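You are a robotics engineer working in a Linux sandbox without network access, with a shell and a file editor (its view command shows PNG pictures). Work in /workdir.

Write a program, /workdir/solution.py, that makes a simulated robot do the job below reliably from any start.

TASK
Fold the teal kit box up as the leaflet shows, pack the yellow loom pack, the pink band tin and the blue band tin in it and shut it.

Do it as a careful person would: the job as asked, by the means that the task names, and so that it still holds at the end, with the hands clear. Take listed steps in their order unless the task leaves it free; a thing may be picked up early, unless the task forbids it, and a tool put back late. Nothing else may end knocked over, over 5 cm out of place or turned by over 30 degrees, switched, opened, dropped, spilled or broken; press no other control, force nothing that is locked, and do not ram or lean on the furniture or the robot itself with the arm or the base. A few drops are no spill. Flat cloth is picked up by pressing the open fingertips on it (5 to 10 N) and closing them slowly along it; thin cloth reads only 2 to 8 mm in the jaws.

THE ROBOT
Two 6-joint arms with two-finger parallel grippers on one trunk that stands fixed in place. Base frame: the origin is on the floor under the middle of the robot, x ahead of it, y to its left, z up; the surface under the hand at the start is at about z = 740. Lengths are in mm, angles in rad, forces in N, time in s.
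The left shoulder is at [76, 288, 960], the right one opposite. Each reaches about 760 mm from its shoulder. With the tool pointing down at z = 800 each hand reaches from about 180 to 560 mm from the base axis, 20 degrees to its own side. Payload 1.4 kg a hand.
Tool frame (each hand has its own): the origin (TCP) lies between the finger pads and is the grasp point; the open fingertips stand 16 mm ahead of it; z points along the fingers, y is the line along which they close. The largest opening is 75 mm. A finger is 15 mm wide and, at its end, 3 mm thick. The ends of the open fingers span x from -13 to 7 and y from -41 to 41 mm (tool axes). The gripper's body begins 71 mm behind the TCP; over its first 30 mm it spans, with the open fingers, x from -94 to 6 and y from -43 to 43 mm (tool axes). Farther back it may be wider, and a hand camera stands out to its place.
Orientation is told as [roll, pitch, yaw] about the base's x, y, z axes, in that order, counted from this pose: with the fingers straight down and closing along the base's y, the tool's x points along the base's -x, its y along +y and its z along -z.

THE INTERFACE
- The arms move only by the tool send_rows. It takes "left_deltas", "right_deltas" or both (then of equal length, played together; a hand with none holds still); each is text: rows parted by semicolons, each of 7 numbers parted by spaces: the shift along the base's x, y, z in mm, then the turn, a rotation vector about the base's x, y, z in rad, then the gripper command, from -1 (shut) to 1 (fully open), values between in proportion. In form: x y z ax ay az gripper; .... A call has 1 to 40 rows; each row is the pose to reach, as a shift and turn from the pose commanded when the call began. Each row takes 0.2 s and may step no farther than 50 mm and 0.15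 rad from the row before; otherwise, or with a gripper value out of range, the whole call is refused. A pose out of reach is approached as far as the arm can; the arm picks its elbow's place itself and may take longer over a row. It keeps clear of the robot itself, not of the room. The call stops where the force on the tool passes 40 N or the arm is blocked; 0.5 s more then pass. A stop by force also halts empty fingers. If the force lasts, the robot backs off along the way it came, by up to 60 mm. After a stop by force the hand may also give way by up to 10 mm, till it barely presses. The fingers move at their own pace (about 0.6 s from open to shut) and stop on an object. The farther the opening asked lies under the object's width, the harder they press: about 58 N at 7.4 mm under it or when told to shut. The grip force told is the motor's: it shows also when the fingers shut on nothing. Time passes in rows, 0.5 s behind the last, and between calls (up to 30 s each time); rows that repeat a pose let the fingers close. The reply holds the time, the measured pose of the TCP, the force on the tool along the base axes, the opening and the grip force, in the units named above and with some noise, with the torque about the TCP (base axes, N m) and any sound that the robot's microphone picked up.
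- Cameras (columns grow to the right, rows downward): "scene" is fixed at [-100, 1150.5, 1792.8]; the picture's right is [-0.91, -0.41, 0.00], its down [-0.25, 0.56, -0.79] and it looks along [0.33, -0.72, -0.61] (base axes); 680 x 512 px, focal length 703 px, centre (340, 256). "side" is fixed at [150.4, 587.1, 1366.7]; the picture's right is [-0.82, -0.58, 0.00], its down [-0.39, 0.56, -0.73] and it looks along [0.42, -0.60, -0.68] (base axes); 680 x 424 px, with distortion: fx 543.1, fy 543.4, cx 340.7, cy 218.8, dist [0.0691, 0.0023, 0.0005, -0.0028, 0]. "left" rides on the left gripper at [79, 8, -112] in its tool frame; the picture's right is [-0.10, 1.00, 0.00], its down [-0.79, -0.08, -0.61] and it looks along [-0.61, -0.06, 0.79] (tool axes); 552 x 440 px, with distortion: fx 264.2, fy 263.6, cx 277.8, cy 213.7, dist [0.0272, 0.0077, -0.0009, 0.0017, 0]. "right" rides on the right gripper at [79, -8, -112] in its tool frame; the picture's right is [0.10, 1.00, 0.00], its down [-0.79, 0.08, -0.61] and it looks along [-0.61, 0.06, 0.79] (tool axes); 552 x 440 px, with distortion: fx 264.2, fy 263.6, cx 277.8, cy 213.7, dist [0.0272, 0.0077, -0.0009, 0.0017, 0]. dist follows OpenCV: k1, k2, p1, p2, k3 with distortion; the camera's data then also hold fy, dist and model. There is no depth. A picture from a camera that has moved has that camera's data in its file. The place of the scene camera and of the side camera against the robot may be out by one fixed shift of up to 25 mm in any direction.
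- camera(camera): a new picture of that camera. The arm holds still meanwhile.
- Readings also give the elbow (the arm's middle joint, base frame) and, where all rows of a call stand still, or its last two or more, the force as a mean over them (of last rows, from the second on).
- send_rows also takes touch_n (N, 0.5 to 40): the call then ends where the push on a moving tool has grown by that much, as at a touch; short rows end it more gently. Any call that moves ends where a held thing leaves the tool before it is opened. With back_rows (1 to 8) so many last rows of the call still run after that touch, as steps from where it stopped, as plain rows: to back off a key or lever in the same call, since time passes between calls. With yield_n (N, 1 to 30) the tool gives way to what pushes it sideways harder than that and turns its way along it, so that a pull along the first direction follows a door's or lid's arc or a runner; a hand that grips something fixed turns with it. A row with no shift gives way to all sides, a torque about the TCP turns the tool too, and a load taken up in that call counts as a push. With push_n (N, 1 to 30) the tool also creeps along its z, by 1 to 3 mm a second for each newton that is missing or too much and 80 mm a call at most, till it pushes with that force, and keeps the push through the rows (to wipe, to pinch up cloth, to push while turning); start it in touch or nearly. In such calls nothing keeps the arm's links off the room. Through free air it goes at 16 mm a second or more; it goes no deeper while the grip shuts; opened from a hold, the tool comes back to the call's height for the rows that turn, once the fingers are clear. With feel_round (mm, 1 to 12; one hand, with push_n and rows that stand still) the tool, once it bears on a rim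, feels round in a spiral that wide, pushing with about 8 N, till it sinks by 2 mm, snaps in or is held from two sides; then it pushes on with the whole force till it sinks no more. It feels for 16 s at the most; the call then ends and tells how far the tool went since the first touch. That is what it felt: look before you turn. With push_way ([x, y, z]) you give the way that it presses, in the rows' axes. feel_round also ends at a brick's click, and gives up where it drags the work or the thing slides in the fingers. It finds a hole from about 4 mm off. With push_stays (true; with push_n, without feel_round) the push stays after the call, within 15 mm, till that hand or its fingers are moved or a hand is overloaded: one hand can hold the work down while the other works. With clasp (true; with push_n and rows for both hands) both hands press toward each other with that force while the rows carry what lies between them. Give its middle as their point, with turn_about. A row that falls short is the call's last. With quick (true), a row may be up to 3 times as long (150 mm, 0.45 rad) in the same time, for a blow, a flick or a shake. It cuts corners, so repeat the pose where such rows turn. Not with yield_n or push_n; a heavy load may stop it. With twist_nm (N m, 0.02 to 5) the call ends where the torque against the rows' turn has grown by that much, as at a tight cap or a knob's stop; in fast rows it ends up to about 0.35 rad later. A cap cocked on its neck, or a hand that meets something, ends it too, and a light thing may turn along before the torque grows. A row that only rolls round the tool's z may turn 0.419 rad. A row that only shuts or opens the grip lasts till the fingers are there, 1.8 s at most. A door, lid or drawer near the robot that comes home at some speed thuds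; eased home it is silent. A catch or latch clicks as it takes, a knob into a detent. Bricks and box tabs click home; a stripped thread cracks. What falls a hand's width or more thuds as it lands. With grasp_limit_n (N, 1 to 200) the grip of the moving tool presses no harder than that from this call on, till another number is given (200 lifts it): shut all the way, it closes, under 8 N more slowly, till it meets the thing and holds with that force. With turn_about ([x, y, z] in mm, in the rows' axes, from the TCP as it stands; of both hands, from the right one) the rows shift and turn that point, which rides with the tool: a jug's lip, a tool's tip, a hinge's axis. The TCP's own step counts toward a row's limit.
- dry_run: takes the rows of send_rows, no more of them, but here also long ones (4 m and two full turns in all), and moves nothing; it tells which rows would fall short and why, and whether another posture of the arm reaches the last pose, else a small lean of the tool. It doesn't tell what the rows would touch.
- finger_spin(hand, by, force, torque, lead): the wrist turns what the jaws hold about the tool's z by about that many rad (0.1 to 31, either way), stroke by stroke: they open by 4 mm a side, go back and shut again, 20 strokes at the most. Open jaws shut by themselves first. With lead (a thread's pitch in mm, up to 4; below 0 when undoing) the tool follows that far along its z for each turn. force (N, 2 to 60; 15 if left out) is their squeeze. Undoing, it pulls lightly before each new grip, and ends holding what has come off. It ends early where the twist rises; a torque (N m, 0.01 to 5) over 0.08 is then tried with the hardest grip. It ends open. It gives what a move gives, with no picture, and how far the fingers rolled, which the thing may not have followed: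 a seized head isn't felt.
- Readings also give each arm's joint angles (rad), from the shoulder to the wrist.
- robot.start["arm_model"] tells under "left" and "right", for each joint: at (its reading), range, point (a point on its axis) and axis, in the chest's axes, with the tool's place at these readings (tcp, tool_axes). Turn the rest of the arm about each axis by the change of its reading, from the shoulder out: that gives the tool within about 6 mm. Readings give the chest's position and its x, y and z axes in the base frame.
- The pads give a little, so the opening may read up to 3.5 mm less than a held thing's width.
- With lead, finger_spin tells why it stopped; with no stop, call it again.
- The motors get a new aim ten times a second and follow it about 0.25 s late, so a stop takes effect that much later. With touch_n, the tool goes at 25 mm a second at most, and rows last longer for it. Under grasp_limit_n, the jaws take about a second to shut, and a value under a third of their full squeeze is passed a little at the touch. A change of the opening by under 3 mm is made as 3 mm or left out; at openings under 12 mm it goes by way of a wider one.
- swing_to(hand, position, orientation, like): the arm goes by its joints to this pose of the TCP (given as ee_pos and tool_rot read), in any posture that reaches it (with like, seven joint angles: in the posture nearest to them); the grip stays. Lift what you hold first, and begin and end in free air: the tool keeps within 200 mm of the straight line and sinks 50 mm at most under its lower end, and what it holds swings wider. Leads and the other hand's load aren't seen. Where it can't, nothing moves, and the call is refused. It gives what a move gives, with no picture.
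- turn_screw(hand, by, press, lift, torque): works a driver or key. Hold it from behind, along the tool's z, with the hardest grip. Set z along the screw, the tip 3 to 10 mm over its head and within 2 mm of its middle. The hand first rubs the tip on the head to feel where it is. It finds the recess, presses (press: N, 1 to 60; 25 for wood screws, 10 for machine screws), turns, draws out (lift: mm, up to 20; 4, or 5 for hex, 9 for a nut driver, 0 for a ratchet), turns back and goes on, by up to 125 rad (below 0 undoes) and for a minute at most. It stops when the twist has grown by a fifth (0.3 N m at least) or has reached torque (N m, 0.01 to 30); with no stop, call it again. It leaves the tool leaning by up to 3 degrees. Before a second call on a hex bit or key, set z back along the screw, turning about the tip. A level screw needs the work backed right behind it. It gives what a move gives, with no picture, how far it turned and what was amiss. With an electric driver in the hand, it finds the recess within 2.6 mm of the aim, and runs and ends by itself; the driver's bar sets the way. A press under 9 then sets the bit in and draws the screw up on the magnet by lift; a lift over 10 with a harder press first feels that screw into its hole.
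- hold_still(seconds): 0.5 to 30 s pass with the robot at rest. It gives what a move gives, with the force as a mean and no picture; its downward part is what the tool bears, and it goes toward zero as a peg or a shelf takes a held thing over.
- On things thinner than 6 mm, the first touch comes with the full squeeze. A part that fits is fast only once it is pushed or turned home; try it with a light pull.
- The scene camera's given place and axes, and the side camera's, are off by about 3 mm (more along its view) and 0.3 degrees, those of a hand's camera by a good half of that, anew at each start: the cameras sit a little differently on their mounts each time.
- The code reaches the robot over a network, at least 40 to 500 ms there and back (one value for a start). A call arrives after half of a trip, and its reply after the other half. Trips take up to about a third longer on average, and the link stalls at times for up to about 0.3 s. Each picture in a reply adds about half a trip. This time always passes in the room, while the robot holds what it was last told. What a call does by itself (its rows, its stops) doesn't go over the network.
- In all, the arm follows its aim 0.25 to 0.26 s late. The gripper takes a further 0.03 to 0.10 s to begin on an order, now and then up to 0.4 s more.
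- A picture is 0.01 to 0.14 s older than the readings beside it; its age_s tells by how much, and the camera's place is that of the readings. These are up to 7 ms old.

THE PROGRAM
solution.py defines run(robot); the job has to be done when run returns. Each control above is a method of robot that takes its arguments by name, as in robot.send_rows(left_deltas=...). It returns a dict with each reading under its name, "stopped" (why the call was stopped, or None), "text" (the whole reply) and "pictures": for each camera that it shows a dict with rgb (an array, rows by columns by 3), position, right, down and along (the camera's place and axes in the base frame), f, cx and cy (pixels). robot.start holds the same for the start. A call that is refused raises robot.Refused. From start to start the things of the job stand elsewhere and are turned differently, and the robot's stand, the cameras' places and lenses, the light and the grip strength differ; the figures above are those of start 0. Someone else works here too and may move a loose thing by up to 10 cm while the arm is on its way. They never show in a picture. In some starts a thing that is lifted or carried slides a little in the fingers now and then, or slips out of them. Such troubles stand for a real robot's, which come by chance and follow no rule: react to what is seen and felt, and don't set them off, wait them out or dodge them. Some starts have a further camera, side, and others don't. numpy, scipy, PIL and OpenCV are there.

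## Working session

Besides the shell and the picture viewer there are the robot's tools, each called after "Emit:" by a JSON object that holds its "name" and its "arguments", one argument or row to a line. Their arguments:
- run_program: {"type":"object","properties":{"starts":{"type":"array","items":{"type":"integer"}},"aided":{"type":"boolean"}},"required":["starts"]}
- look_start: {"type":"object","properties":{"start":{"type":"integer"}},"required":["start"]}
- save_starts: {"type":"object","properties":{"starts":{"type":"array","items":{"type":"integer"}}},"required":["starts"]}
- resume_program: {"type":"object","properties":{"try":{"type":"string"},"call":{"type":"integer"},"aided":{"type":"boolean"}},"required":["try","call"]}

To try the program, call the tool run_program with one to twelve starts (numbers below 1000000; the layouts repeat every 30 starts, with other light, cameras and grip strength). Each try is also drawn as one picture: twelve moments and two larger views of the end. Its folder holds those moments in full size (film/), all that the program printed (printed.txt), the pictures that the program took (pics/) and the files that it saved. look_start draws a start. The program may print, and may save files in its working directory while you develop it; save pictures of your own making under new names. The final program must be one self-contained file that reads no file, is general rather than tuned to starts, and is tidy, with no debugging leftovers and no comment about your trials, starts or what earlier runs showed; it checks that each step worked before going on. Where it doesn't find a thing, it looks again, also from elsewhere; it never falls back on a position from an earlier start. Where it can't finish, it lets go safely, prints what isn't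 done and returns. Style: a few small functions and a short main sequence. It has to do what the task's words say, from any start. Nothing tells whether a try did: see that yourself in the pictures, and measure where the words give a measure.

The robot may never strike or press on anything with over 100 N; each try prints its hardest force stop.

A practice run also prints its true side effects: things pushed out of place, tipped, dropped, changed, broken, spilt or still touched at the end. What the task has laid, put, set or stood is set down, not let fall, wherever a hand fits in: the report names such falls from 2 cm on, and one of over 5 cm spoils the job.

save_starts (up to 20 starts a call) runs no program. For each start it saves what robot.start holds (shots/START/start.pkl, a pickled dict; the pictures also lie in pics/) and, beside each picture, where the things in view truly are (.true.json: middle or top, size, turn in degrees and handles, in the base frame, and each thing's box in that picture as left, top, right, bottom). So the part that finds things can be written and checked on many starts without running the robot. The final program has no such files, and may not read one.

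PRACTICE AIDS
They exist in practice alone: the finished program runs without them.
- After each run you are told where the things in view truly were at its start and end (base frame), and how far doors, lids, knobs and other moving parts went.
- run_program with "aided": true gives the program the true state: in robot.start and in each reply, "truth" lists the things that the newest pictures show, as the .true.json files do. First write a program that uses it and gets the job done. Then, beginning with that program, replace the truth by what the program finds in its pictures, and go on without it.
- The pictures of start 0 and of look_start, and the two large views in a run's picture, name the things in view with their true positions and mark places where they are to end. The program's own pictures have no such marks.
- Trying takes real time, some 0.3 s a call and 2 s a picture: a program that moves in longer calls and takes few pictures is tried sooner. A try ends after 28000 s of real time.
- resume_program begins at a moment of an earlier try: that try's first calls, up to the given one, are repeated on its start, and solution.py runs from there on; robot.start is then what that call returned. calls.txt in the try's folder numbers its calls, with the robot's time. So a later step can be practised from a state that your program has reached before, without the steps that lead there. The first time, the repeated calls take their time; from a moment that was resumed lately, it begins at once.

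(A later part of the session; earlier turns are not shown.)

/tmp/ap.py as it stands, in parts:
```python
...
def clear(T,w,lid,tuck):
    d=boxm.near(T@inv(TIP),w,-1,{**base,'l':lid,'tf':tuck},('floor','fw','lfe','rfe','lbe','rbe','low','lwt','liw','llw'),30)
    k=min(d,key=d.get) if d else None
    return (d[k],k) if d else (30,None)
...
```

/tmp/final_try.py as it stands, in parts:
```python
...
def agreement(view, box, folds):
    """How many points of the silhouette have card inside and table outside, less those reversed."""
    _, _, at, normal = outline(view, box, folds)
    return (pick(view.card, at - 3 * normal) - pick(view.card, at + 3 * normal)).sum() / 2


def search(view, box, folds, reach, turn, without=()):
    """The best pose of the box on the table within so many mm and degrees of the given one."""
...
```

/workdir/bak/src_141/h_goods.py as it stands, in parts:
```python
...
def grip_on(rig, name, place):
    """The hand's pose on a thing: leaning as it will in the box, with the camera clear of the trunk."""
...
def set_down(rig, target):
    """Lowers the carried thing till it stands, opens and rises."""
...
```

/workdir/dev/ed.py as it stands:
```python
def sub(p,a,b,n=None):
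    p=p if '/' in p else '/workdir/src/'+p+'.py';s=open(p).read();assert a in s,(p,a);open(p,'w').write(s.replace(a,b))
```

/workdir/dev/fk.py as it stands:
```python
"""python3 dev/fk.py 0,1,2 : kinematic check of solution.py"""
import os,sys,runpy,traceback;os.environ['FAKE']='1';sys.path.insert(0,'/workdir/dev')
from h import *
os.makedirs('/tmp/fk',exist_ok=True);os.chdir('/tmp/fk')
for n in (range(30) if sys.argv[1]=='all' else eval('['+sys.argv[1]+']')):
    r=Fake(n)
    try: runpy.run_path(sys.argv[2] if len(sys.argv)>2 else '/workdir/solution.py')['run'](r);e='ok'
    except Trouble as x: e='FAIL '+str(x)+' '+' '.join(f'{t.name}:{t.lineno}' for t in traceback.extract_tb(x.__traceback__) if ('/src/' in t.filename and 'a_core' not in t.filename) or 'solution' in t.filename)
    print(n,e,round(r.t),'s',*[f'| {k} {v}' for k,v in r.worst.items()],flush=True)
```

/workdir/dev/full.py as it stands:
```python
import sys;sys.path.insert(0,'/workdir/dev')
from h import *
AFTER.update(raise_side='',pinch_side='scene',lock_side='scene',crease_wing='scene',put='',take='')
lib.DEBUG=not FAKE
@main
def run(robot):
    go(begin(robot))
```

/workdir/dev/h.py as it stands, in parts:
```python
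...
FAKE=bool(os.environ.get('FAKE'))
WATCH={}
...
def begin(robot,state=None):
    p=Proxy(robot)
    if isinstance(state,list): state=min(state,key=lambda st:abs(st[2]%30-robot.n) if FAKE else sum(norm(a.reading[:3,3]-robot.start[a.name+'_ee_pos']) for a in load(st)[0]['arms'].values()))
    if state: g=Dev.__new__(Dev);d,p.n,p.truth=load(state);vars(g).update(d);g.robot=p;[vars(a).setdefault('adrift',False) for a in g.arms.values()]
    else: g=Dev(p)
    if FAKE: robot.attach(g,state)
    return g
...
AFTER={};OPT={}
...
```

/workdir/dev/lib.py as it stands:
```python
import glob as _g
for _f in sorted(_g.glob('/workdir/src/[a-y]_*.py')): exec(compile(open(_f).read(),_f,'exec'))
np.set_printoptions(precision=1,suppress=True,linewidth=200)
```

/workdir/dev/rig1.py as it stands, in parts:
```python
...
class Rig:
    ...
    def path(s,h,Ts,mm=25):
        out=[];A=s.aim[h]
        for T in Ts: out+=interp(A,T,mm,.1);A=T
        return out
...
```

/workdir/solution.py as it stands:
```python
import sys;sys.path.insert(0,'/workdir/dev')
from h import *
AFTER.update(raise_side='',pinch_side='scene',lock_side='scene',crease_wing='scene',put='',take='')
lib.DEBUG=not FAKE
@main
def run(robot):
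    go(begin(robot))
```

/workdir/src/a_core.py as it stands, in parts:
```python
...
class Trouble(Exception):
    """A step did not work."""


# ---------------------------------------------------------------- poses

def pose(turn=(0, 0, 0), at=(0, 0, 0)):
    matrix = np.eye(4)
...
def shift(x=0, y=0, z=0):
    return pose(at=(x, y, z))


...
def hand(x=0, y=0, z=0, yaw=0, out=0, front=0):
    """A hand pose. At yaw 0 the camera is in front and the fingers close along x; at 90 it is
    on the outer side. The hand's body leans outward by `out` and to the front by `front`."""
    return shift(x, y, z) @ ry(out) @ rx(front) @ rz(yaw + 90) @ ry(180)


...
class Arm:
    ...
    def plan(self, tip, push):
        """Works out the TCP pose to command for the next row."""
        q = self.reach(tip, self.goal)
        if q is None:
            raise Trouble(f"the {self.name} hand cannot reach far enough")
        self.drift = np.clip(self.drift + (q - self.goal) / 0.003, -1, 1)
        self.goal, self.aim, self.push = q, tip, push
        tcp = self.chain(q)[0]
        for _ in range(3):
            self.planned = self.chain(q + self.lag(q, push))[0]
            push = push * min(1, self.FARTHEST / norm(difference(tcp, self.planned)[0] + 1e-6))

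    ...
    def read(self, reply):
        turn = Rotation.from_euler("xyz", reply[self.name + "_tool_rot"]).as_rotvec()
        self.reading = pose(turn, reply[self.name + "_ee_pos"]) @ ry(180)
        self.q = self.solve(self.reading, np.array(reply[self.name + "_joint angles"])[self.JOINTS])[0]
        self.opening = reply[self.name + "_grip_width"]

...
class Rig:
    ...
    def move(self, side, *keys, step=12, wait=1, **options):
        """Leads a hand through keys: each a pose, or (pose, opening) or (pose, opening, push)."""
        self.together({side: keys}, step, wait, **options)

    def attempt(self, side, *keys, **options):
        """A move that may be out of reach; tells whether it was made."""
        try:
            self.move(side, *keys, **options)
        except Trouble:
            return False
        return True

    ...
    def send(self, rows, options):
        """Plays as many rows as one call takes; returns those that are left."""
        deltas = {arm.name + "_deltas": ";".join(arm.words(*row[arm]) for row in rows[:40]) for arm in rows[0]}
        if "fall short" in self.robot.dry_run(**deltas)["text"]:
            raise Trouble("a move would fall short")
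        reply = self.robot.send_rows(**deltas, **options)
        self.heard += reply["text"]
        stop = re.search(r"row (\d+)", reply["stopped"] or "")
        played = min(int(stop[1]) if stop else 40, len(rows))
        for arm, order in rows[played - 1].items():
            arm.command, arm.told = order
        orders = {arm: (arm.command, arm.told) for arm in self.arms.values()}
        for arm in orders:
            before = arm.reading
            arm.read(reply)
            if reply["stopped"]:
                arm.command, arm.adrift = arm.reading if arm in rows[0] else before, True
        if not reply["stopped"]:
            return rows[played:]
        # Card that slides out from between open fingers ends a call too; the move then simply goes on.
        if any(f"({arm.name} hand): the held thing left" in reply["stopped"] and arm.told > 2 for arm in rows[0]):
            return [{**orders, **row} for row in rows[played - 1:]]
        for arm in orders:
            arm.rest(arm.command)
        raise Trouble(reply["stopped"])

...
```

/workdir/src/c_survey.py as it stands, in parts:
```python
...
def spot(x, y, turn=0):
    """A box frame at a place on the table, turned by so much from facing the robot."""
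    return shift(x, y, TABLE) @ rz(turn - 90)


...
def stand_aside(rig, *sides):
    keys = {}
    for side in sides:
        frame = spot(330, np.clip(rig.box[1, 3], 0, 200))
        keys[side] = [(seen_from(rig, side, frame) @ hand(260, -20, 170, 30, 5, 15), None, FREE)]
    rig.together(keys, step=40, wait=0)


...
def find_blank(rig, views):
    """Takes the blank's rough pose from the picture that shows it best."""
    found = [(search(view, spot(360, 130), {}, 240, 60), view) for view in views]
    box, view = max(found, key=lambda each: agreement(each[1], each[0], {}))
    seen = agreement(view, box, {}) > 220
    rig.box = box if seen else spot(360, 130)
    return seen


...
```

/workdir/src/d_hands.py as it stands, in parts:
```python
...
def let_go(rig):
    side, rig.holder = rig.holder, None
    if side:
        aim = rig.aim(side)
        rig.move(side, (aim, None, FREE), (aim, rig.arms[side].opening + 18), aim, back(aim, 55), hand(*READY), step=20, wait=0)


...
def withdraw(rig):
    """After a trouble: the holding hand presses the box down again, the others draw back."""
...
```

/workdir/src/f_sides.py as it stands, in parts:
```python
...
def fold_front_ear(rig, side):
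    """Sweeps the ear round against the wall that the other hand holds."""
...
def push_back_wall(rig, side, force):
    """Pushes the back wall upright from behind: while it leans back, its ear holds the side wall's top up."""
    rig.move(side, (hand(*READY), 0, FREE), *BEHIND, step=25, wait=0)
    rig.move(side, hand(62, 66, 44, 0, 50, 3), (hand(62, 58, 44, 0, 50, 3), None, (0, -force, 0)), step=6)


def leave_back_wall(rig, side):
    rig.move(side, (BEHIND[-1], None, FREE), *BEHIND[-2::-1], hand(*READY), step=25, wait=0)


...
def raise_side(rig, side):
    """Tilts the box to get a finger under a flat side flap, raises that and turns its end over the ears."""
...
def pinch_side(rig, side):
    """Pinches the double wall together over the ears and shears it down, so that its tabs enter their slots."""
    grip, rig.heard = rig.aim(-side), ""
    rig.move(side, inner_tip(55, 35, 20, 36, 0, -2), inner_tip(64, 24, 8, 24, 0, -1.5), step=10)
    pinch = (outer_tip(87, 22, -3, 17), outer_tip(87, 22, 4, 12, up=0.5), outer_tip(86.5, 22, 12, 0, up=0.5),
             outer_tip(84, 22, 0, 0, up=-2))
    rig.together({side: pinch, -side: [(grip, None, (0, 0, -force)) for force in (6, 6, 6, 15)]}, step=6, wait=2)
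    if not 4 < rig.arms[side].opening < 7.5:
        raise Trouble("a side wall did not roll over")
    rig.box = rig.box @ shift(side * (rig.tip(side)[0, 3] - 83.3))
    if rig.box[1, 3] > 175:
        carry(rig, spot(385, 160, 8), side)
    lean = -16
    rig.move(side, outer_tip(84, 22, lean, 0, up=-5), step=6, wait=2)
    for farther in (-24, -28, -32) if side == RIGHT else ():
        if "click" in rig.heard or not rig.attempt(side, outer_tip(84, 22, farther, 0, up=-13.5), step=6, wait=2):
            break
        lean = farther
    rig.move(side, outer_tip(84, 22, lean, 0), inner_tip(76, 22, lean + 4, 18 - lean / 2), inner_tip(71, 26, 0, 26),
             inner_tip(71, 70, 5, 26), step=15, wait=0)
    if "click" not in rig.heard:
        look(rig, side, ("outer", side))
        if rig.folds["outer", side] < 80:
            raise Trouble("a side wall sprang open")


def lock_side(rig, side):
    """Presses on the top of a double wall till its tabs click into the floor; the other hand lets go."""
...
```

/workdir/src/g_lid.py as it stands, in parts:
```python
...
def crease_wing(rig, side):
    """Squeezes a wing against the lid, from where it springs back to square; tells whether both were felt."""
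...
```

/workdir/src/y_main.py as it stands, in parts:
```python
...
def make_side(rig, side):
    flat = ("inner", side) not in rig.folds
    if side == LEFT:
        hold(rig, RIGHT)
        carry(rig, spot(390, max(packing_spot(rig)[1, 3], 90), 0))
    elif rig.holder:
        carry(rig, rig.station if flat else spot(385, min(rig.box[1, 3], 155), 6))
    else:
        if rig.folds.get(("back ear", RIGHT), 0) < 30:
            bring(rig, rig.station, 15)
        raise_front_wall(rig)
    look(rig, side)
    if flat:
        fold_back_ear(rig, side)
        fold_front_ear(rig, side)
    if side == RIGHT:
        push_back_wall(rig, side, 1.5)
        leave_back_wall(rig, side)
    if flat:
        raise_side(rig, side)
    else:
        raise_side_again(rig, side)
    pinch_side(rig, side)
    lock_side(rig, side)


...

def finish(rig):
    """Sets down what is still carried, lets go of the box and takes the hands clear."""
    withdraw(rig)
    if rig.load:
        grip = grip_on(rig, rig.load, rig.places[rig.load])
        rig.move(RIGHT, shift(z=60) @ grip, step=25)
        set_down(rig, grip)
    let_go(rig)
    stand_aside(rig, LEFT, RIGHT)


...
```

```bash
cd /workdir && cat > /tmp/e3.py <<'EOF'
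import sys;sys.path.insert(0,'/workdir/dev')
from ed import sub
sub('a_core','''    """A step did not work."""
''','''    """A step did not work."""


class OutOfReach(Trouble):
    """A move was not begun, since the arm would not get there."""
''')
sub('a_core','''        except Trouble:
            return False''','''        except OutOfReach:
            return False''')
sub('a_core','raise Trouble(f"the {self.name} hand cannot','raise OutOfReach(f"the {self.name} hand cannot')
sub('a_core','raise Trouble("a move would fall short")','raise OutOfReach("a move would fall short")')
sub('f_sides','''    """Pushes the back wall upright from behind: while it leans back, its ear holds the side wall's top up."""
    rig.move(side, (hand(*READY), 0, FREE), *BEHIND, step=25, wait=0)
    rig.move(side, hand(62, 66, 44, 0, 50, 3), (hand(62, 58, 44, 0, 50, 3), None, (0, -force, 0)), step=6)
''','''    """Pushes the back wall upright from behind: while it leans back, its ear holds the side wall's top up.
    Tells whether the hand reached there."""
    reached = rig.attempt(side, (hand(*READY), 0, FREE), *BEHIND, step=25, wait=0)
    if reached:
        rig.move(side, hand(62, 66, 44, 0, 50, 3), (hand(62, 58, 44, 0, 50, 3), None, (0, -force, 0)), step=6)
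    return reached
''')
sub('f_sides','''    if "click" not in rig.heard:
        push_back_wall(rig, -side, 3.5)
''','''    if "click" not in rig.heard and push_back_wall(rig, -side, 3.5):
''')
sub('y_main','''    if side == RIGHT:
        push_back_wall(rig, side, 1.5)
        leave_back_wall''','''    if side == RIGHT and push_back_wall(rig, side, 1.5):
        leave_back_wall''')
sub('y_main','''def finish(rig):
    """Sets down what is still carried, lets go of the box and takes the hands clear."""
    withdraw(rig)
    if rig.load:
        grip = grip_on(rig, rig.load, rig.places[rig.load])
        rig.move(RIGHT, shift(z=60) @ grip, step=25)
        set_down(rig, grip)
    let_go(rig)
    stand_aside(rig, LEFT, RIGHT)
''','''def finish(rig):
    """Sets down what is still carried, lets go of the box and takes the hands clear."""
    for part, *arguments in ((withdraw,), (put_back,), (let_go,), (stand_aside, LEFT, RIGHT)):
        try:
            part(rig, *arguments)
        except (Trouble, rig.robot.Refused) as trouble:
            print(f"The hands may not be clear: {trouble}")
''')
sub('y_main','''    try:
        finish(rig)
    except (Trouble, robot.Refused) as trouble:
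        print(f"The hands may not be clear: {trouble}")''','''    finish(rig)''')
s=open('/workdir/src/h_goods.py').read()
s=s.rstrip('\n')+'''


def put_back(rig):
    """Sets a thing that is still carried down where it was taken from."""
    if rig.load:
        grip = grip_on(rig, rig.load, rig.places[rig.load])
        rig.move(RIGHT, shift(z=60) @ grip, step=25)
        set_down(rig, grip)
'''
open('/workdir/src/h_goods.py','w').write(s)
sub('c_survey','''    """Takes the blank's rough pose from the picture that shows it best."""
    found = [(search(view, spot(360, 130), {}, 240, 60), view) for view in views]
    box, view = max(found, key=lambda each: agreement(each[1], each[0], {}))
    seen = agreement(view, box, {}) > 220
    rig.box = box if seen else spot(360, 130)
    return seen
''','''    """Searches the table that both hands reach, and takes the blank's rough pose from the picture that shows it best."""
    middle = spot(360, 130)
    found = [(search(view, middle, {}, 240, 60), view) for view in views]
    box, view = max(found, key=lambda each: agreement(each[1], each[0], {}))
    seen = agreement(view, box, {}) > 220
    rig.box = box if seen else middle
    return seen
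''')
EOF
python3 /tmp/e3.py && tail -c 300 src/y_main.py && cp dev/full.py solution.py && nproc && (for s in 0,1,2,3,4,5,6,7 8,9,10,11,12,13,14 15,16,17,18,19,20,21 22,23,24,25,26,27,28,29; do python3 dev/fk.py $s > /tmp/fk_$s.txt 2>&1 & done; wait; cat /tmp/fk_0,1* /tmp/fk_8* /tmp/fk_15* /tmp/fk_22* | cut -c1-260)
```

```text
rouble:
            print(f"The hands may not be clear: {trouble}")


def run(robot):
    rig = Rig(robot)
    for number, step in enumerate(STEPS):
        if not achieve(rig, *step):
            print("Not done:", "; ".join(title for title, *_ in STEPS[number:]))
            break
    finish(rig)
2
Still running in the background as job /tmp/bash_jobs.1000/3dc6daf63b92 (pid 21416).
```

```bash
cat /tmp/bash_jobs.1000/3dc6daf63b92/stdout | tail -45
```

```text
rouble:
            print(f"The hands may not be clear: {trouble}")


def run(robot):
    rig = Rig(robot)
    for number, step in enumerate(STEPS):
        if not achieve(rig, *step):
            print("Not done:", "; ".join(title for title, *_ in STEPS[number:]))
            break
    finish(rig)
2
0 ok 691 s | pinch_side:102l wrist37 | pinch_side:107l wrist37 | lock_side:120l wrist60 | lock_side:121l wrist55 | lift_off:30l wrist55
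1 ok 672 s | pinch_side:102l wrist37 | pinch_side:107l wrist37 | lock_side:120l wrist60 | lock_side:121l wrist55 | lift_off:30l wrist55
2 ok 679 s | pinch_side:102l wrist37 | pinch_side:107l wrist37 | lock_side:120l wrist60 | lock_side:121l wrist55 | lift_off:30l wrist55
3 ok 694 s | pinch_side:102l wrist37 | pinch_side:107l wrist37 | lock_side:120l wrist60 | lock_side:121l wrist55 | lift_off:30l wrist55
4 ok 693 s | pinch_side:102l wrist37 | pinch_side:107l wrist37 | lock_side:120l wrist60 | lock_side:121l wrist55 | lift_off:30l wrist55
5 ok 658 s | pinch_side:102l wrist37 | pinch_side:107l wrist37 | lock_side:120l wrist60 | lock_side:121l wrist55 | lift_off:30l wrist55
6 ok 695 s | pinch_side:102l wrist37 | pinch_side:107l wrist37 | lock_side:120l wrist60 | lock_side:121l wrist55 | lift_off:30l wrist55 | take:111r beam29 | take:115r beam29 | take:116r beam29
7 ok 671 s | pinch_side:102l wrist37 | pinch_side:107l wrist37 | lock_side:120l wrist60 | lock_side:121l wrist55 | lift_off:30l wrist55
8 ok 673 s | pinch_side:102l wrist37 | pinch_side:107l wrist37 | lock_side:120l wrist60 | lock_side:121l wrist55 | lift_off:30l wrist55
9 ok 674 s | pinch_side:102l wrist37 | pinch_side:107l wrist37 | lock_side:120l wrist60 | lock_side:121l wrist55 | lift_off:30l wrist55
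10 ok 673 s | pinch_side:102l wrist37 | pinch_side:107l wrist37 | lock_side:120l wrist60 | lock_side:121l wrist55 | lift_off:30l wrist55
11 ok 681 s | pinch_side:102l wrist37 | pinch_side:107l wrist37 | lock_side:120l wrist60 | lock_side:121l wrist55 | lift_off:30l wrist55
12 ok 694 s | pinch_side:102l wrist37 | pinch_side:107l wrist37 | lock_side:120l wrist60 | lock_side:121l wrist55 | lift_off:30l wrist55
13 ok 672 s | pinch_side:102l wrist37 | pinch_side:107l wrist37 | lock_side:120l wrist60 | lock_side:121l wrist55 | lift_off:30l wrist55
14 ok 673 s | pinch_side:102l wrist37 | pinch_side:107l wrist37 | lock_side:120l wrist60 | lock_side:121l wrist55 | lift_off:30l wrist55
15 ok 675 s | pinch_side:102l wrist37 | pinch_side:107l wrist37 | lock_side:120l wrist60 | lock_side:121l wrist55 | lift_off:30l wrist55
16 ok 673 s | pinch_side:102l wrist37 | pinch_side:107l wrist37 | lock_side:120l wrist60 | lock_side:121l wrist55 | lift_off:30l wrist55
17 ok 676 s | pinch_side:102l wrist37 | pinch_side:107l wrist37 | lock_side:120l wrist60 | lock_side:121l wrist55 | lift_off:30l wrist55
18 ok 675 s | pinch_side:102l wrist37 | pinch_side:107l wrist37 | lock_side:120l wrist60 | lock_side:121l wrist55 | lift_off:30l wrist55 | take:111r beam27 | take:115r beam28 | take:116r beam28
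19 ok 676 s | pinch_side:102l wrist37 | pinch_side:107l wrist37 | lock_side:120l wrist60 | lock_side:121l wrist55 | lift_off:30l wrist55
20 ok 678 s | pinch_side:102l wrist37 | pinch_side:107l wrist37 | lock_side:120l wrist60 | lock_side:121l wrist55 | lift_off:30l wrist55
21 ok 662 s | pinch_side:102l wrist43 | pinch_side:107l wrist43 | lock_side:120l wrist65 | lock_side:121l wrist60 | lift_off:30l wrist60
22 ok 672 s | pinch_side:102l wrist37 | pinch_side:107l wrist37 | lock_side:120l wrist60 | lock_side:121l wrist55 | lift_off:30l wrist55
23 ok 677 s | pinch_side:102l wrist37 | pinch_side:107l wrist37 | lock_side:120l wrist60 | lock_side:121l wrist55 | lift_off:30l wrist55
24 ok 689 s | pinch_side:102l wrist37 | pinch_side:107l wrist37 | lock_side:120l wrist60 | lock_side:121l wrist55 | lift_off:30l wrist55
25 ok 675 s | pinch_side:102l wrist37 | pinch_side:107l wrist37 | lock_side:120l wrist60 | lock_side:121l wrist55 | lift_off:30l wrist55
26 ok 673 s | pinch_side:102l wrist37 | pinch_side:107l wrist37 | lock_side:120l wrist60 | lock_side:121l wrist55 | lift_off:30l wrist55
27 ok 693 s | pinch_side:102l wrist37 | pinch_side:107l wrist37 | lock_side:120l wrist60 | lock_side:121l wrist55 | lift_off:30l wrist55
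28 ok 674 s | pinch_side:102l wrist37 | pinch_side:107l wrist37 | lock_side:120l wrist60 | lock_side:121l wrist55 | lift_off:30l wrist55
29 ok 677 s | pinch_side:102l wrist37 | pinch_side:107l wrist37 | lock_side:120l wrist60 | lock_side:121l wrist55 | lift_off:30l wrist55
```

```bash
cd /workdir && grep -n "" runs/142_start295/log.txt | sed -n 14,50p | cut -c1-200; echo; sed -n 10,20p runs/142_start283/log.txt | cut -c1-200; echo; sed -n 12,23p runs/142_start291/log.txt | cut -c1-200; ls runs/142_start295 | head -5; ls runs/142_start283/st2[2-5]*.pkl runs/142_start291/st3[2-6]*.pkl
```

```text
14:agreeing 252 {'bw': 94} [217] box [-2.  1.  0.] 0 tilt 0 bw=95 fw=20 lbe=-29 lfe=30 llw=38
15:[217] #5
16:agreeing 195 {} [238] box [-1. -2.  0.] 0 tilt 0 bw=93 fw=89 lbe=-29 lfe=30 llw=38
17:agreeing 175 {'rbe': 76} [251] box [ 0. -1.  0.] -1 tilt 0 bw=86 fw=89 lbe=-29 lfe=30 llw=38
18:[257] > raise_side 1
19:[269] > pinch_side 1
20:   ! 275 heard: click
21:[278] box [0. 1. 1.] 0 tilt 0 fw=89 lfe=31 llw=38 rbe=89 rfe=89 riw=86 row=89 rwt=93
22:[278] > lock_side 1
23:[287] box [-1.  2.  0.] 0 tilt 0 bw=88 fw=89 lbe=-29 lfe=31 llw=38 rwt=93
24:[287] #6
25:agreeing 232 {} [294] box [-1. -1.  0.] 0 tilt 0 lfe=31 llw=38 rfe=89 riw=86 rwt=93
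26:agreeing 260 {} [307] box [-1.  0.  0.] 0 tilt 0 bw=88 fw=90 llw=38 rbe=89 rfe=89 riw=86 row=90 rwt=93
27:agreeing 261 {'lbe': 73} [320] box [0. 0. 0.] 0 tilt 0 bw=88 fw=90 l=-3 llw=68 rbe=89 rfe=89 riw=86 row=90 rwt=93
28:[326] > raise_side -1
29:[338] > pinch_side -1
30:   ! 344 heard: click
31:[347] box [0. 3. 0.] 0 tilt 0 fw=90 lbe=89 lfe=89 liw=84 llw=86 low=90 lwt=95 rfe=89 riw=86 row=90 rwt=93
32:[347] > lock_side -1
33:[356] box [0. 3. 0.] 0 tilt 0 bw=89 fw=90 l=-3 llw=86 lwt=95 rbe=89 rfe=89 riw=86 row=90 rwt=93
34:[356] #7
35:[356] > crease_wing -1
36:[365] box [0. 2. 0.] 0 tilt 0 bw=90 fw=90 lbe=89 llw=95 lwt=95 rbe=89 rfe=89 riw=86 row=90 rwt=93
37:[365] #8
38:agreeing 383 {} [372] box [ 1. -1.  0.] 0 tilt 0 l=-3 lfe=89 liw=84 llw=95 lwt=95 rfe=89 riw=86 row=90 rwt=93
39:[388] > crease_wing 1
40:[397] box [2. 9. 0.] 0 tilt 0 bw=89 fw=90 lbe=89 lfe=89 liw=84 llw=95 low=90 lwt=95 rbe=89 rlw=64 rwt=93
41:[397] #9
42:agreeing 208 {'l': -44} [410] box [1. 0. 0.] 0 tilt 0 bw=90 fw=90 l=-42 lwt=95 rbe=89 rfe=89 riw=86 rlw=64 row=90 rwt=93 tf=71
43:[410] #10
44:agreeing 211 {} [413] box [-1. -1.  0.] 0 tilt 0 bw=90 fw=90 l=-42 lwt=95 rbe=89 rfe=89 riw=86 rlw=64 row=90 rwt=93 tf=71
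45:[413] > take yellow loom pack
46:yell 0.93 [430] > put yellow loom pack
47:agreeing 211 {} [433] box [0. 0. 0.] 0 tilt 0 bw=90 fw=90 l=-42 lfe=89 liw=84 low=90 lwt=95 rfe=89 riw=86 row=90 rwt=93
48:agreeing 164 {} [446] box [-0. -1.  0.] 0 tilt 0 bw=90 fw=90 l=-42 llw=95 lwt=95 rbe=89 riw=86 rlw=64 row=90 rwt=93 tf=71
49:yell 0.75 in box at [ 0.  -8.1] 179 [446] #11
50:agreeing 202 {} [449] box [1. 0. 0.] 0 tilt 0 bw=90 fw=90 l=-42 llw=95 rbe=89 rfe=89 riw=86 rlw=64 row=90 rwt=93 tf=71

agreeing 288 {'bw': 35} [141] box [-1. -1.  0.] 0 tilt 0 bw=34 llw=46
[141] #3
agreeing 283 {'fw': 20, 'bw': 28} [184] box [ 1. -1.  0.] 0 tilt 0 bw=28 fw=21 lfe=45 llw=37
[184] #4
agreeing 259 {'bw': 88} [211] box [-1. -1.  0.] 0 tilt 0 bw=87 fw=20 lbe=-16 lfe=34 llw=39
[211] #5
agreeing 183 {} [232] box [-1. -4.  0.] 0 tilt 0 bw=85 fw=88 lbe=-15 lfe=34 llw=39
agreeing 173 {'rbe': 82} [245] box [ 2. -1.  0.] 0 tilt 0 bw=76 fw=89 lbe=-15 lfe=34 llw=39
[251] > raise_side 1
[263] > pinch_side 1
   ! dry right hand would fall short: row 1, 2, 3, 4 (row 1: the arm would meet the other arm; short by 5.0 mm and 0.035 rad; no clear posture reaches the last pose from here; it does with the tool tu

agreeing 316 {} [165] box [-2.  1.  0.] 0 tilt 0 
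agreeing 284 {'bw': 36} [216] box [-2. -0.  0.] 0 tilt 0 bw=35 llw=47
[216] #3
agreeing 255 {'fw': 21, 'bw': 23} [259] box [0. 1. 0.] 0 tilt 0 bw=25 fw=22 lfe=45 llw=37
[259] #4
agreeing 226 {'bw': 93} [298] box [ 0. -0.  0.] -1 tilt 0 bw=92 fw=21 lbe=-13 lfe=34 llw=43
[298] #5
agreeing 182 {} [309] box [1. 0. 0.] 0 tilt 0 fw=21 lfe=34 llw=43 rbe=-13
agreeing 185 {} [330] box [-1. -1.  0.] -1 tilt 0 bw=91 fw=90 lbe=-13 lfe=34 llw=43
agreeing 161 {'rbe': 82} [343] box [0. 1. 0.] -1 tilt 0 bw=80 fw=89 lbe=-13 lfe=34 llw=43
[349] > raise_side 1
[361] > pinch_side 1
calls.txt
film
film.png
log.txt
pics
runs/142_start283/st22.pkl
runs/142_start283/st221.pkl
runs/142_start283/st223.pkl
runs/142_start283/st225.pkl
runs/142_start283/st227.pkl
runs/142_start283/st229.pkl
runs/142_start283/st23.pkl
runs/142_start283/st231.pkl
runs/142_start283/st232.pkl
runs/142_start283/st234.pkl
runs/142_start283/st236.pkl
runs/142_start283/st238.pkl
runs/142_start283/st240.pkl
runs/142_start283/st242.pkl
runs/142_start283/st244.pkl
runs/142_start283/st245.pkl
runs/142_start283/st247.pkl
runs/142_start283/st249.pkl
runs/142_start283/st25.pkl
runs/142_start283/st251.pkl
runs/142_start283/st253.pkl
runs/142_start283/st255.pkl
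runs/142_start283/st257.pkl
runs/142_start283/st259.pkl
runs/142_start291/st321.pkl
runs/142_start291/st323.pkl
runs/142_start291/st325.pkl
runs/142_start291/st327.pkl
runs/142_start291/st329.pkl
runs/142_start291/st33.pkl
runs/142_start291/st330.pkl
runs/142_start291/st332.pkl
runs/142_start291/st334.pkl
runs/142_start291/st336.pkl
runs/142_start291/st338.pkl
runs/142_start291/st34.pkl
runs/142_start291/st340.pkl
runs/142_start291/st342.pkl
runs/142_start291/st343.pkl
runs/142_start291/st345.pkl
runs/142_start291/st347.pkl
runs/142_start291/st349.pkl
runs/142_start291/st351.pkl
runs/142_start291/st353.pkl
runs/142_start291/st355.pkl
runs/142_start291/st357.pkl
runs/142_start291/st359.pkl
runs/142_start291/st36.pkl
runs/142_start291/st361.pkl
runs/142_start291/st363.pkl
runs/142_start291/st365.pkl
runs/142_start291/st367.pkl
runs/142_start291/st369.pkl
```

```bash
cd /workdir && cat > solution.py <<'EOF'
import sys;sys.path.insert(0,'/workdir/dev')
from h import *
AFTER.update(raise_side='',pinch_side='scene',lock_side='scene',crease_wing='scene',leave_back_wall='scene')
lib.DEBUG=not FAKE
@main
def run(robot):
    g=begin(robot,[(142,388,295),(142,245,283),(142,343,291)])
    if g.robot.n==388:
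        WATCH.update(crease_wing='side')
        print(crease_wing(g,RIGHT))
        return
    fold_front_ear(g,RIGHT)
    if push_back_wall(g,RIGHT,1.5): leave_back_wall(g,RIGHT)
    raise_side(g,RIGHT);pinch_side(g,RIGHT);lock_side(g,RIGHT)
EOF
ls runs/142_start295/pics | head -5
```

```text
000_left.json
000_left.png
000_right.json
000_right.png
000_scene.json
```

Emit:
{"name": "resume_program", "arguments": {
  "try": "142_start283",
  "call": 245,
  "aided": true
}}

```text
start 283: the program ran to its end; ended at 350 s after 43 calls; force stops 0; side effects: kit box front is still touched; picture: runs/143_start283/film.png
truly, at the start (base frame, mm): teal kit box middle [280.0, 148.0, 741.0], turned -106.0 degrees; yellow loom pack middle [472.0, -222.0, 758.0], turned -112.0 degrees; teal kit box inside top [284.0, 147.0, 742.0], turned -106.0 degrees; pink band tin middle [333.0, -166.0, 757.0], turned -112.0 degrees; blue band tin middle [402.0, -194.0, 757.0], turned -112.0 degrees; teal kit box right outer wall middle [250.0, 41.0, 741.0], turned to -0.0 degrees (shut 90.0, open 0.0); teal kit box right wall top middle [242.0, 15.0, 741.0], turned to -0.0 degrees (shut 90.0, open 0.0); teal kit box right back ear middle [323.0, 26.0, 741.0], turned to 0.0 degrees (shut 90.0, open 0.0); teal kit box right front ear middle [180.0, 67.0, 741.0], turned to -0.0 degrees (shut 90.0, open 0.0); teal kit box back wall middle [353.0, 127.0, 741.0], turned to -0.0 degrees (shut 90.0, open 0.0); party goods board middle [402.0, -194.0, 744.0], turned -112.0 degrees; teal kit box front wall middle [207.0, 168.0, 741.0], turned to 0.0 degrees (shut 90.0, open 0.0); teal kit box right inner wall middle [235.0, -11.0, 741.0], turned to -0.0 degrees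 (shut 90.0, open 0.0); teal kit box right lid wing middle [401.0, 14.0, 741.0], turned to 0.0 degrees (shut 90.0, open 0.0); teal kit box lid middle [425.0, 106.0, 741.0], turned to -0.0 degrees (shut 90.0, open 0.0); teal kit box left outer wall middle [311.0, 254.0, 741.0], turned to -0.0 degrees (shut 90.0, open 0.0)
truly, at the end (base frame, mm): teal kit box middle [397.0, 113.0, 741.0], turned -85.0 degrees; yellow loom pack middle [472.0, -222.0, 758.0], turned -112.0 degrees; teal kit box inside top [401.0, 114.0, 742.0], turned -85.0 degrees; pink band tin middle [333.0, -166.0, 757.0], turned -112.0 degrees; blue band tin middle [402.0, -194.0, 757.0], turned -112.0 degrees; teal kit box left front ear middle [350.0, 211.0, 764.0], turned to 34.5 degrees (shut 90.0, open 0.0); teal kit box front wall middle [346.0, 109.0, 766.0], turned to 89.5 degrees (shut 90.0, open 0.0); teal kit box left outer wall middle [388.0, 224.0, 741.0], turned to 1.0 degrees (shut 90.0, open 0.0); teal kit box left wall top middle [385.0, 251.0, 742.0], turned to 0.4 degrees (shut 90.0, open 0.0); teal kit box left lid wing middle [432.0, 209.0, 843.0], turned to 39.0 degrees (shut 90.0, open 0.0); teal kit box back wall middle [449.0, 118.0, 766.0], turned to 88.1 degrees (shut 90.0, open 0.0); teal kit box left back ear middle [445.0, 223.0, 764.0], turned to -15.4 degrees (shut 90.0, open 0.0); teal kit box left inner wall middle [383.0, 278.0, 743.0], turned to 0.2 degrees (shut 90.0, open 0.0); teal kit box lid middle [452.0, 118.0, 841.0], turned to -0.4 degrees (shut 90.0, open 0.0); teal kit box right lid wing middle [460.0, 23.0, 843.0], turned to 1.2 degrees (shut 90.0, open 0.0); teal kit box right wall top middle [404.0, 30.0, 791.0], turned to 91.1 degrees (shut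 90.0, open 0.0)
truly, parts that move: teal kit box right outer wall turns from 90 (shut) to 0 (open) degrees: -0 at the start, -0 to 90.5 on the way, 89.4 at the end; teal kit box right wall top turns from 90 (shut) to 0 (open) degrees: -0 at the start, -0.4 to 100.4 on the way, 91.1 at the end; teal kit box right back ear turns from 90 (shut) to 0 (open) degrees: 0 at the start, -33.6 to 172 on the way, 89.4 at the end; teal kit box right front ear turns from 90 (shut) to 0 (open) degrees: -0 at the start, -0 to 172 on the way, 89.4 at the end; teal kit box back wall turns from 90 (shut) to 0 (open) degrees: -0 at the start, -0 to 155.5 on the way, 88.1 at the end; teal kit box front wall turns from 90 (shut) to 0 (open) degrees: 0 at the start, -0.1 to 91.4 on the way, 89.5 at the end; teal kit box right inner wall turns from 90 (shut) to 0 (open) degrees: -0 at the start, -0 to 104.9 on the way, 88.1 at the end; teal kit box right lid wing turns from 90 (shut) to 0 (open) degrees: 0 at the start, -0.1 to 1.2 on the way, 1.2 at the end
finished
```

Emit:
{"name": "resume_program", "arguments": {
  "try": "142_start291",
  "call": 343,
  "aided": true
}}

```text
start 291: the program ran to its end; ended at 520 s after 41 calls; force stops 0; side effects: kit box front is still touched; picture: runs/144_start291/film.png
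truly, at the start (base frame, mm): teal kit box middle [343.0, 281.0, 741.0], turned -101.0 degrees; yellow loom pack middle [436.0, -40.0, 758.0], turned -41.0 degrees; teal kit box inside top [347.0, 281.0, 742.0], turned -101.0 degrees; pink band tin middle [338.0, -153.0, 757.0], turned -41.0 degrees; blue band tin middle [387.0, -96.0, 757.0], turned -41.0 degrees; teal kit box back wall middle [418.0, 267.0, 741.0], turned to -0.0 degrees (shut 90.0, open 0.0); teal kit box right back ear middle [396.0, 164.0, 741.0], turned to 0.0 degrees (shut 90.0, open 0.0); teal kit box right outer wall middle [322.0, 173.0, 741.0], turned to -0.0 degrees (shut 90.0, open 0.0); teal kit box front wall middle [269.0, 296.0, 741.0], turned to 0.0 degrees (shut 90.0, open 0.0); teal kit box lid middle [491.0, 252.0, 741.0], turned to -0.0 degrees (shut 90.0, open 0.0); teal kit box left back ear middle [437.0, 370.0, 741.0], turned to 0.0 degrees (shut 90.0, open 0.0); teal kit box left outer wall middle [365.0, 390.0, 741.0], turned to -0.0 degrees (shut 90.0, open 0.0); teal kit box right wall top middle [316.0, 146.0, 741.0], turned to -0.0 degrees (shut 90.0, open 0.0); teal kit box right front ear middle [250.0, 193.0, 741.0], turned to -0.0 degrees (shut 90.0, open 0.0); teal kit box right lid wing middle [474.0, 158.0, 741.0], turned to 0.0 degrees (shut 90.0, open 0.0); teal kit box left wall top middle [370.0, 417.0, 741.0], turned to -0.0 degrees (shut 90.0, open 0.0)
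truly, at the end (base frame, mm): teal kit box middle [388.0, 168.0, 741.0], turned -81.0 degrees; yellow loom pack middle [436.0, -40.0, 758.0], turned -41.0 degrees; teal kit box inside top [392.0, 169.0, 742.0], turned -81.0 degrees; pink band tin middle [338.0, -153.0, 757.0], turned -41.0 degrees; blue band tin middle [387.0, -96.0, 757.0], turned -41.0 degrees; teal kit box left front ear middle [334.0, 263.0, 764.0], turned to 34.0 degrees (shut 90.0, open 0.0); teal kit box front wall middle [337.0, 160.0, 766.0], turned to 89.5 degrees (shut 90.0, open 0.0); teal kit box left outer wall middle [371.0, 278.0, 741.0], turned to 1.0 degrees (shut 90.0, open 0.0); teal kit box left wall top middle [367.0, 305.0, 742.0], turned to 0.8 degrees (shut 90.0, open 0.0); teal kit box left lid wing middle [415.0, 264.0, 843.0], turned to 43.0 degrees (shut 90.0, open 0.0); teal kit box left back ear middle [427.0, 280.0, 764.0], turned to -9.5 degrees (shut 90.0, open 0.0); teal kit box left inner wall middle [363.0, 331.0, 743.0], turned to 0.6 degrees (shut 90.0, open 0.0); teal kit box back wall middle [439.0, 176.0, 766.0], turned to 88.2 degrees (shut 90.0, open 0.0); party goods board middle [387.0, -96.0, 744.0], turned -41.0 degrees; teal kit box lid middle [441.0, 176.0, 841.0], turned to 0.1 degrees (shut 90.0, open 0.0); teal kit box right lid wing middle [456.0, 82.0, 843.0], turned to -1.3 degrees (shut 90.0, open 0.0)
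truly, parts that move: teal kit box back wall turns from 90 (shut) to 0 (open) degrees: -0 at the start, -0 to 154.3 on the way, 88.2 at the end; teal kit box right back ear turns from 90 (shut) to 0 (open) degrees: 0 at the start, -31.5 to 172 on the way, 90.1 at the end; teal kit box right outer wall turns from 90 (shut) to 0 (open) degrees: -0 at the start, -1.4 to 90.6 on the way, 89.4 at the end; teal kit box front wall turns from 90 (shut) to 0 (open) degrees: 0 at the start, 0 to 91.4 on the way, 89.5 at the end; teal kit box lid turns from 90 (shut) to 0 (open) degrees: -0 at the start, -25.1 to 43.8 on the way, 0.1 at the end; teal kit box left back ear turns from 90 (shut) to 0 (open) degrees: 0 at the start, -31.5 to 0 on the way, -9.5 at the end; teal kit box left outer wall turns from 90 (shut) to 0 (open) degrees: -0 at the start, -0 to 3 on the way, 1 at the end; teal kit box right wall top turns from 90 (shut) to 0 (open) degrees: -0 at the start, -0.4 to 88.7 on the way, 88.6 at the end
finished
```

```bash
cd /workdir && cut -c1-220 runs/143_start283/log.txt; echo; cut -c1-220 runs/144_start291/log.txt
```

```text
[255] > leave_back_wall 1
[258] box [ 2. -2.  0.] -1 tilt 0 bw=88 fw=89 lbe=-15 lfe=34 llw=39
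[258] > raise_side 1
[270] > pinch_side 1
   ! 276 heard: click
[279] box [-2. -1.  1.] 0 tilt 1 fw=90 lfe=34 llw=39 rbe=89 rfe=89 riw=88 row=89 rwt=91
[279] > lock_side 1
[288] box [-2. -1.  0.] 0 tilt 0 bw=88 fw=90 lbe=-15 lfe=34 llw=39 rwt=91

[349] > raise_side 1
[361] > pinch_side 1
   ! dry right hand would fall short: row 1, 2, 3 (row 1: the arm would meet the other arm; short by 5.0 mm and 0.035 rad; no clear posture reaches the last pose from here; it does with the tool turned by [0.14, 0.209, -
   ! 374 heard: click
[375] box [-7.  3.  1.] 1 tilt 0 fw=89 lfe=34 llw=43 rbe=89 rfe=89 riw=96 row=90 rwt=83
[375] > lock_side 1
[384] box [-7.  3.  0.] 1 tilt 0 bw=88 fw=90 lbe=-10 lfe=34 llw=43
```

Emit:
{"name": "resume_program", "arguments": {
  "try": "142_start295",
  "call": 388,
  "aided": true
}}

```text
start 295: the program ran to its end; ended at 568 s after 13 calls; force stops 0; side effects: kit box front is still touched; picture: runs/145_start295/film.png
truly, at the start (base frame, mm): teal kit box middle [395.0, 170.0, 741.0], turned -123.0 degrees; yellow loom pack middle [384.0, -311.0, 758.0], turned 134.0 degrees; teal kit box inside top [399.0, 168.0, 742.0], turned -123.0 degrees; pink band tin middle [492.0, -206.0, 757.0], turned 134.0 degrees; blue band tin middle [438.0, -258.0, 757.0], turned 134.0 degrees; party goods board middle [438.0, -258.0, 744.0], turned 134.0 degrees; teal kit box right front ear middle [276.0, 123.0, 741.0], turned to -0.0 degrees (shut 90.0, open 0.0); teal kit box right inner wall middle [305.0, 32.0, 741.0], turned to -0.0 degrees (shut 90.0, open 0.0); teal kit box right wall top middle [320.0, 55.0, 741.0], turned to -0.0 degrees (shut 90.0, open 0.0); teal kit box right outer wall middle [335.0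, 77.0, 741.0], turned to -0.0 degrees (shut 90.0, open 0.0); teal kit box right lid wing middle [471.0, 7.0, 741.0], turned to 0.0 degrees (shut 90.0, open 0.0); teal kit box right back ear middle [400.0, 42.0, 741.0], turned to 0.0 degrees (shut 90.0, open 0.0); teal kit box front wall middle [332.0, 212.0, 741.0], turned to 0.0 degrees (shut 90.0, open 0.0); teal kit box back wall middle [459.0, 129.0, 741.0], turned to -0.0 degrees (shut 90.0, open 0.0); teal kit box lid middle [522.0, 88.0, 741.0], turned to -0.0 degrees (shut 90.0, open 0.0); teal kit box left front ear middle [391.0, 299.0, 741.0], turned to -0.0 degrees (shut 90.0, open 0.0)
truly, at the end (base frame, mm): teal kit box middle [376.0, 60.0, 741.0], turned -86.0 degrees; yellow loom pack middle [384.0, -311.0, 758.0], turned 134.0 degrees; teal kit box inside top [380.0, 60.0, 742.0], turned -86.0 degrees; pink band tin middle [492.0, -206.0, 757.0], turned 134.0 degrees; blue band tin middle [438.0, -258.0, 757.0], turned 134.0 degrees; teal kit box left front ear middle [341.0, 141.0, 765.0], turned to 89.4 degrees (shut 90.0, open 0.0); teal kit box left wall top middle [370.0, 144.0, 791.0], turned to 95.1 degrees (shut 90.0, open 0.0); teal kit box left inner wall middle [370.0, 141.0, 766.0], turned to 84.0 degrees (shut 90.0, open 0.0); teal kit box left outer wall middle [370.0, 146.0, 766.0], turned to 89.5 degrees (shut 90.0, open 0.0); teal kit box front wall middle [325.0, 56.0, 766.0], turned to 89.5 degrees (shut 90.0, open 0.0); teal kit box right lid wing middle [414.0, -13.0, 843.0], turned to 95.7 degrees (shut 90.0, open 0.0); teal kit box left back ear middle [399.0, 146.0, 764.0], turned to 89.4 degrees (shut 90.0, open 0.0); teal kit box left lid wing middle [403.0, 138.0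, 843.0], turned to 95.1 degrees (shut 90.0, open 0.0); teal kit box right wall top middle [382.0, -23.0, 791.0], turned to 92.9 degrees (shut 90.0, open 0.0); teal kit box right back ear middle [411.0, -21.0, 764.0], turned to 89.4 degrees (shut 90.0, open 0.0); teal kit box right outer wall middle [382.0, -26.0, 766.0], turned to 89.5 degrees (shut 90.0, open 0.0)
truly, parts that move: teal kit box right front ear turns from 90 (shut) to 0 (open) degrees: -0 at the start, -0 to 172 on the way, 89.4 at the end; teal kit box right inner wall turns from 90 (shut) to 0 (open) degrees: -0 at the start, -0 to 105.5 on the way, 86.2 at the end; teal kit box right wall top turns from 90 (shut) to 0 (open) degrees: -0 at the start, -0.4 to 100.3 on the way, 92.9 at the end; teal kit box right outer wall turns from 90 (shut) to 0 (open) degrees: -0 at the start, -0 to 90.5 on the way, 89.5 at the end; teal kit box right lid wing turns from 90 (shut) to 0 (open) degrees: 0 at the start, -0.5 to 172 on the way, 95.7 at the end; teal kit box right back ear turns from 90 (shut) to 0 (open) degrees: 0 at the start, -54 to 169.8 on the way, 89.4 at the end; teal kit box front wall turns from 90 (shut) to 0 (open) degrees: 0 at the start, 0 to 93.9 on the way, 89.5 at the end; teal kit box back wall turns from 90 (shut) to 0 (open) degrees: -0 at the start, -0 to 160.3 on the way, 90.7 at the end
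finished
```

```bash
cd /workdir && cut -c1-220 runs/145_start295/log.txt; cp dev/full.py solution.py; rm -rf bak/src_145; cp -r src bak/src_145
```

```text
[388] > crease_wing 1
[390] crease_wing:32 r aim [152.2  48.5 105. ] at [151.4  47.1 106. ] F [ 0. -0. -0.] w 46.1
[391] box [3. 6. 0.] -1 tilt 0 bw=91 fw=90 lbe=89 lfe=89 liw=84 llw=95 low=90 lwt=95 rbe=89 rlw=63 rwt=93
[393] crease_wing:33 r aim [ 55.2  57.5 105. ] at [ 58.2  53.7 103.9] F [-0.9  0.4  0.1] w 46.2
[394] box [3. 6. 0.] -1 tilt 0 fw=89 l=-4 lbe=89 lfe=89 liw=84 low=90 lwt=95 rbe=89 rlw=130 rwt=93
[396] crease_wing:34 r aim [ 55.2  49.  105. ] at [ 57.2  54.2 104.7] F [-0.1 -0.9  0.3] w 4.8
[397] box [3. 6. 0.] -1 tilt 0 fw=90 lbe=89 lfe=89 liw=84 low=90 lwt=95 rbe=89 rlw=172 rwt=93
[399] crease_wing:36 r aim [152.2  48.5 105. ] at [153.   48.3 102.3] F [ 0.2 -0.   0.7] w 44.9
[400] box [3. 6. 0.] -1 tilt 0 fw=90 lbe=89 lfe=89 liw=84 llw=95 low=90 lwt=95 rbe=89 rlw=96 row=90 rwt=93
[401] box [3. 6. 0.] -1 tilt 0 fw=90 lbe=89 lfe=89 liw=84 llw=95 low=90 lwt=95 rbe=89 rlw=96 row=90 rwt=93
True
```

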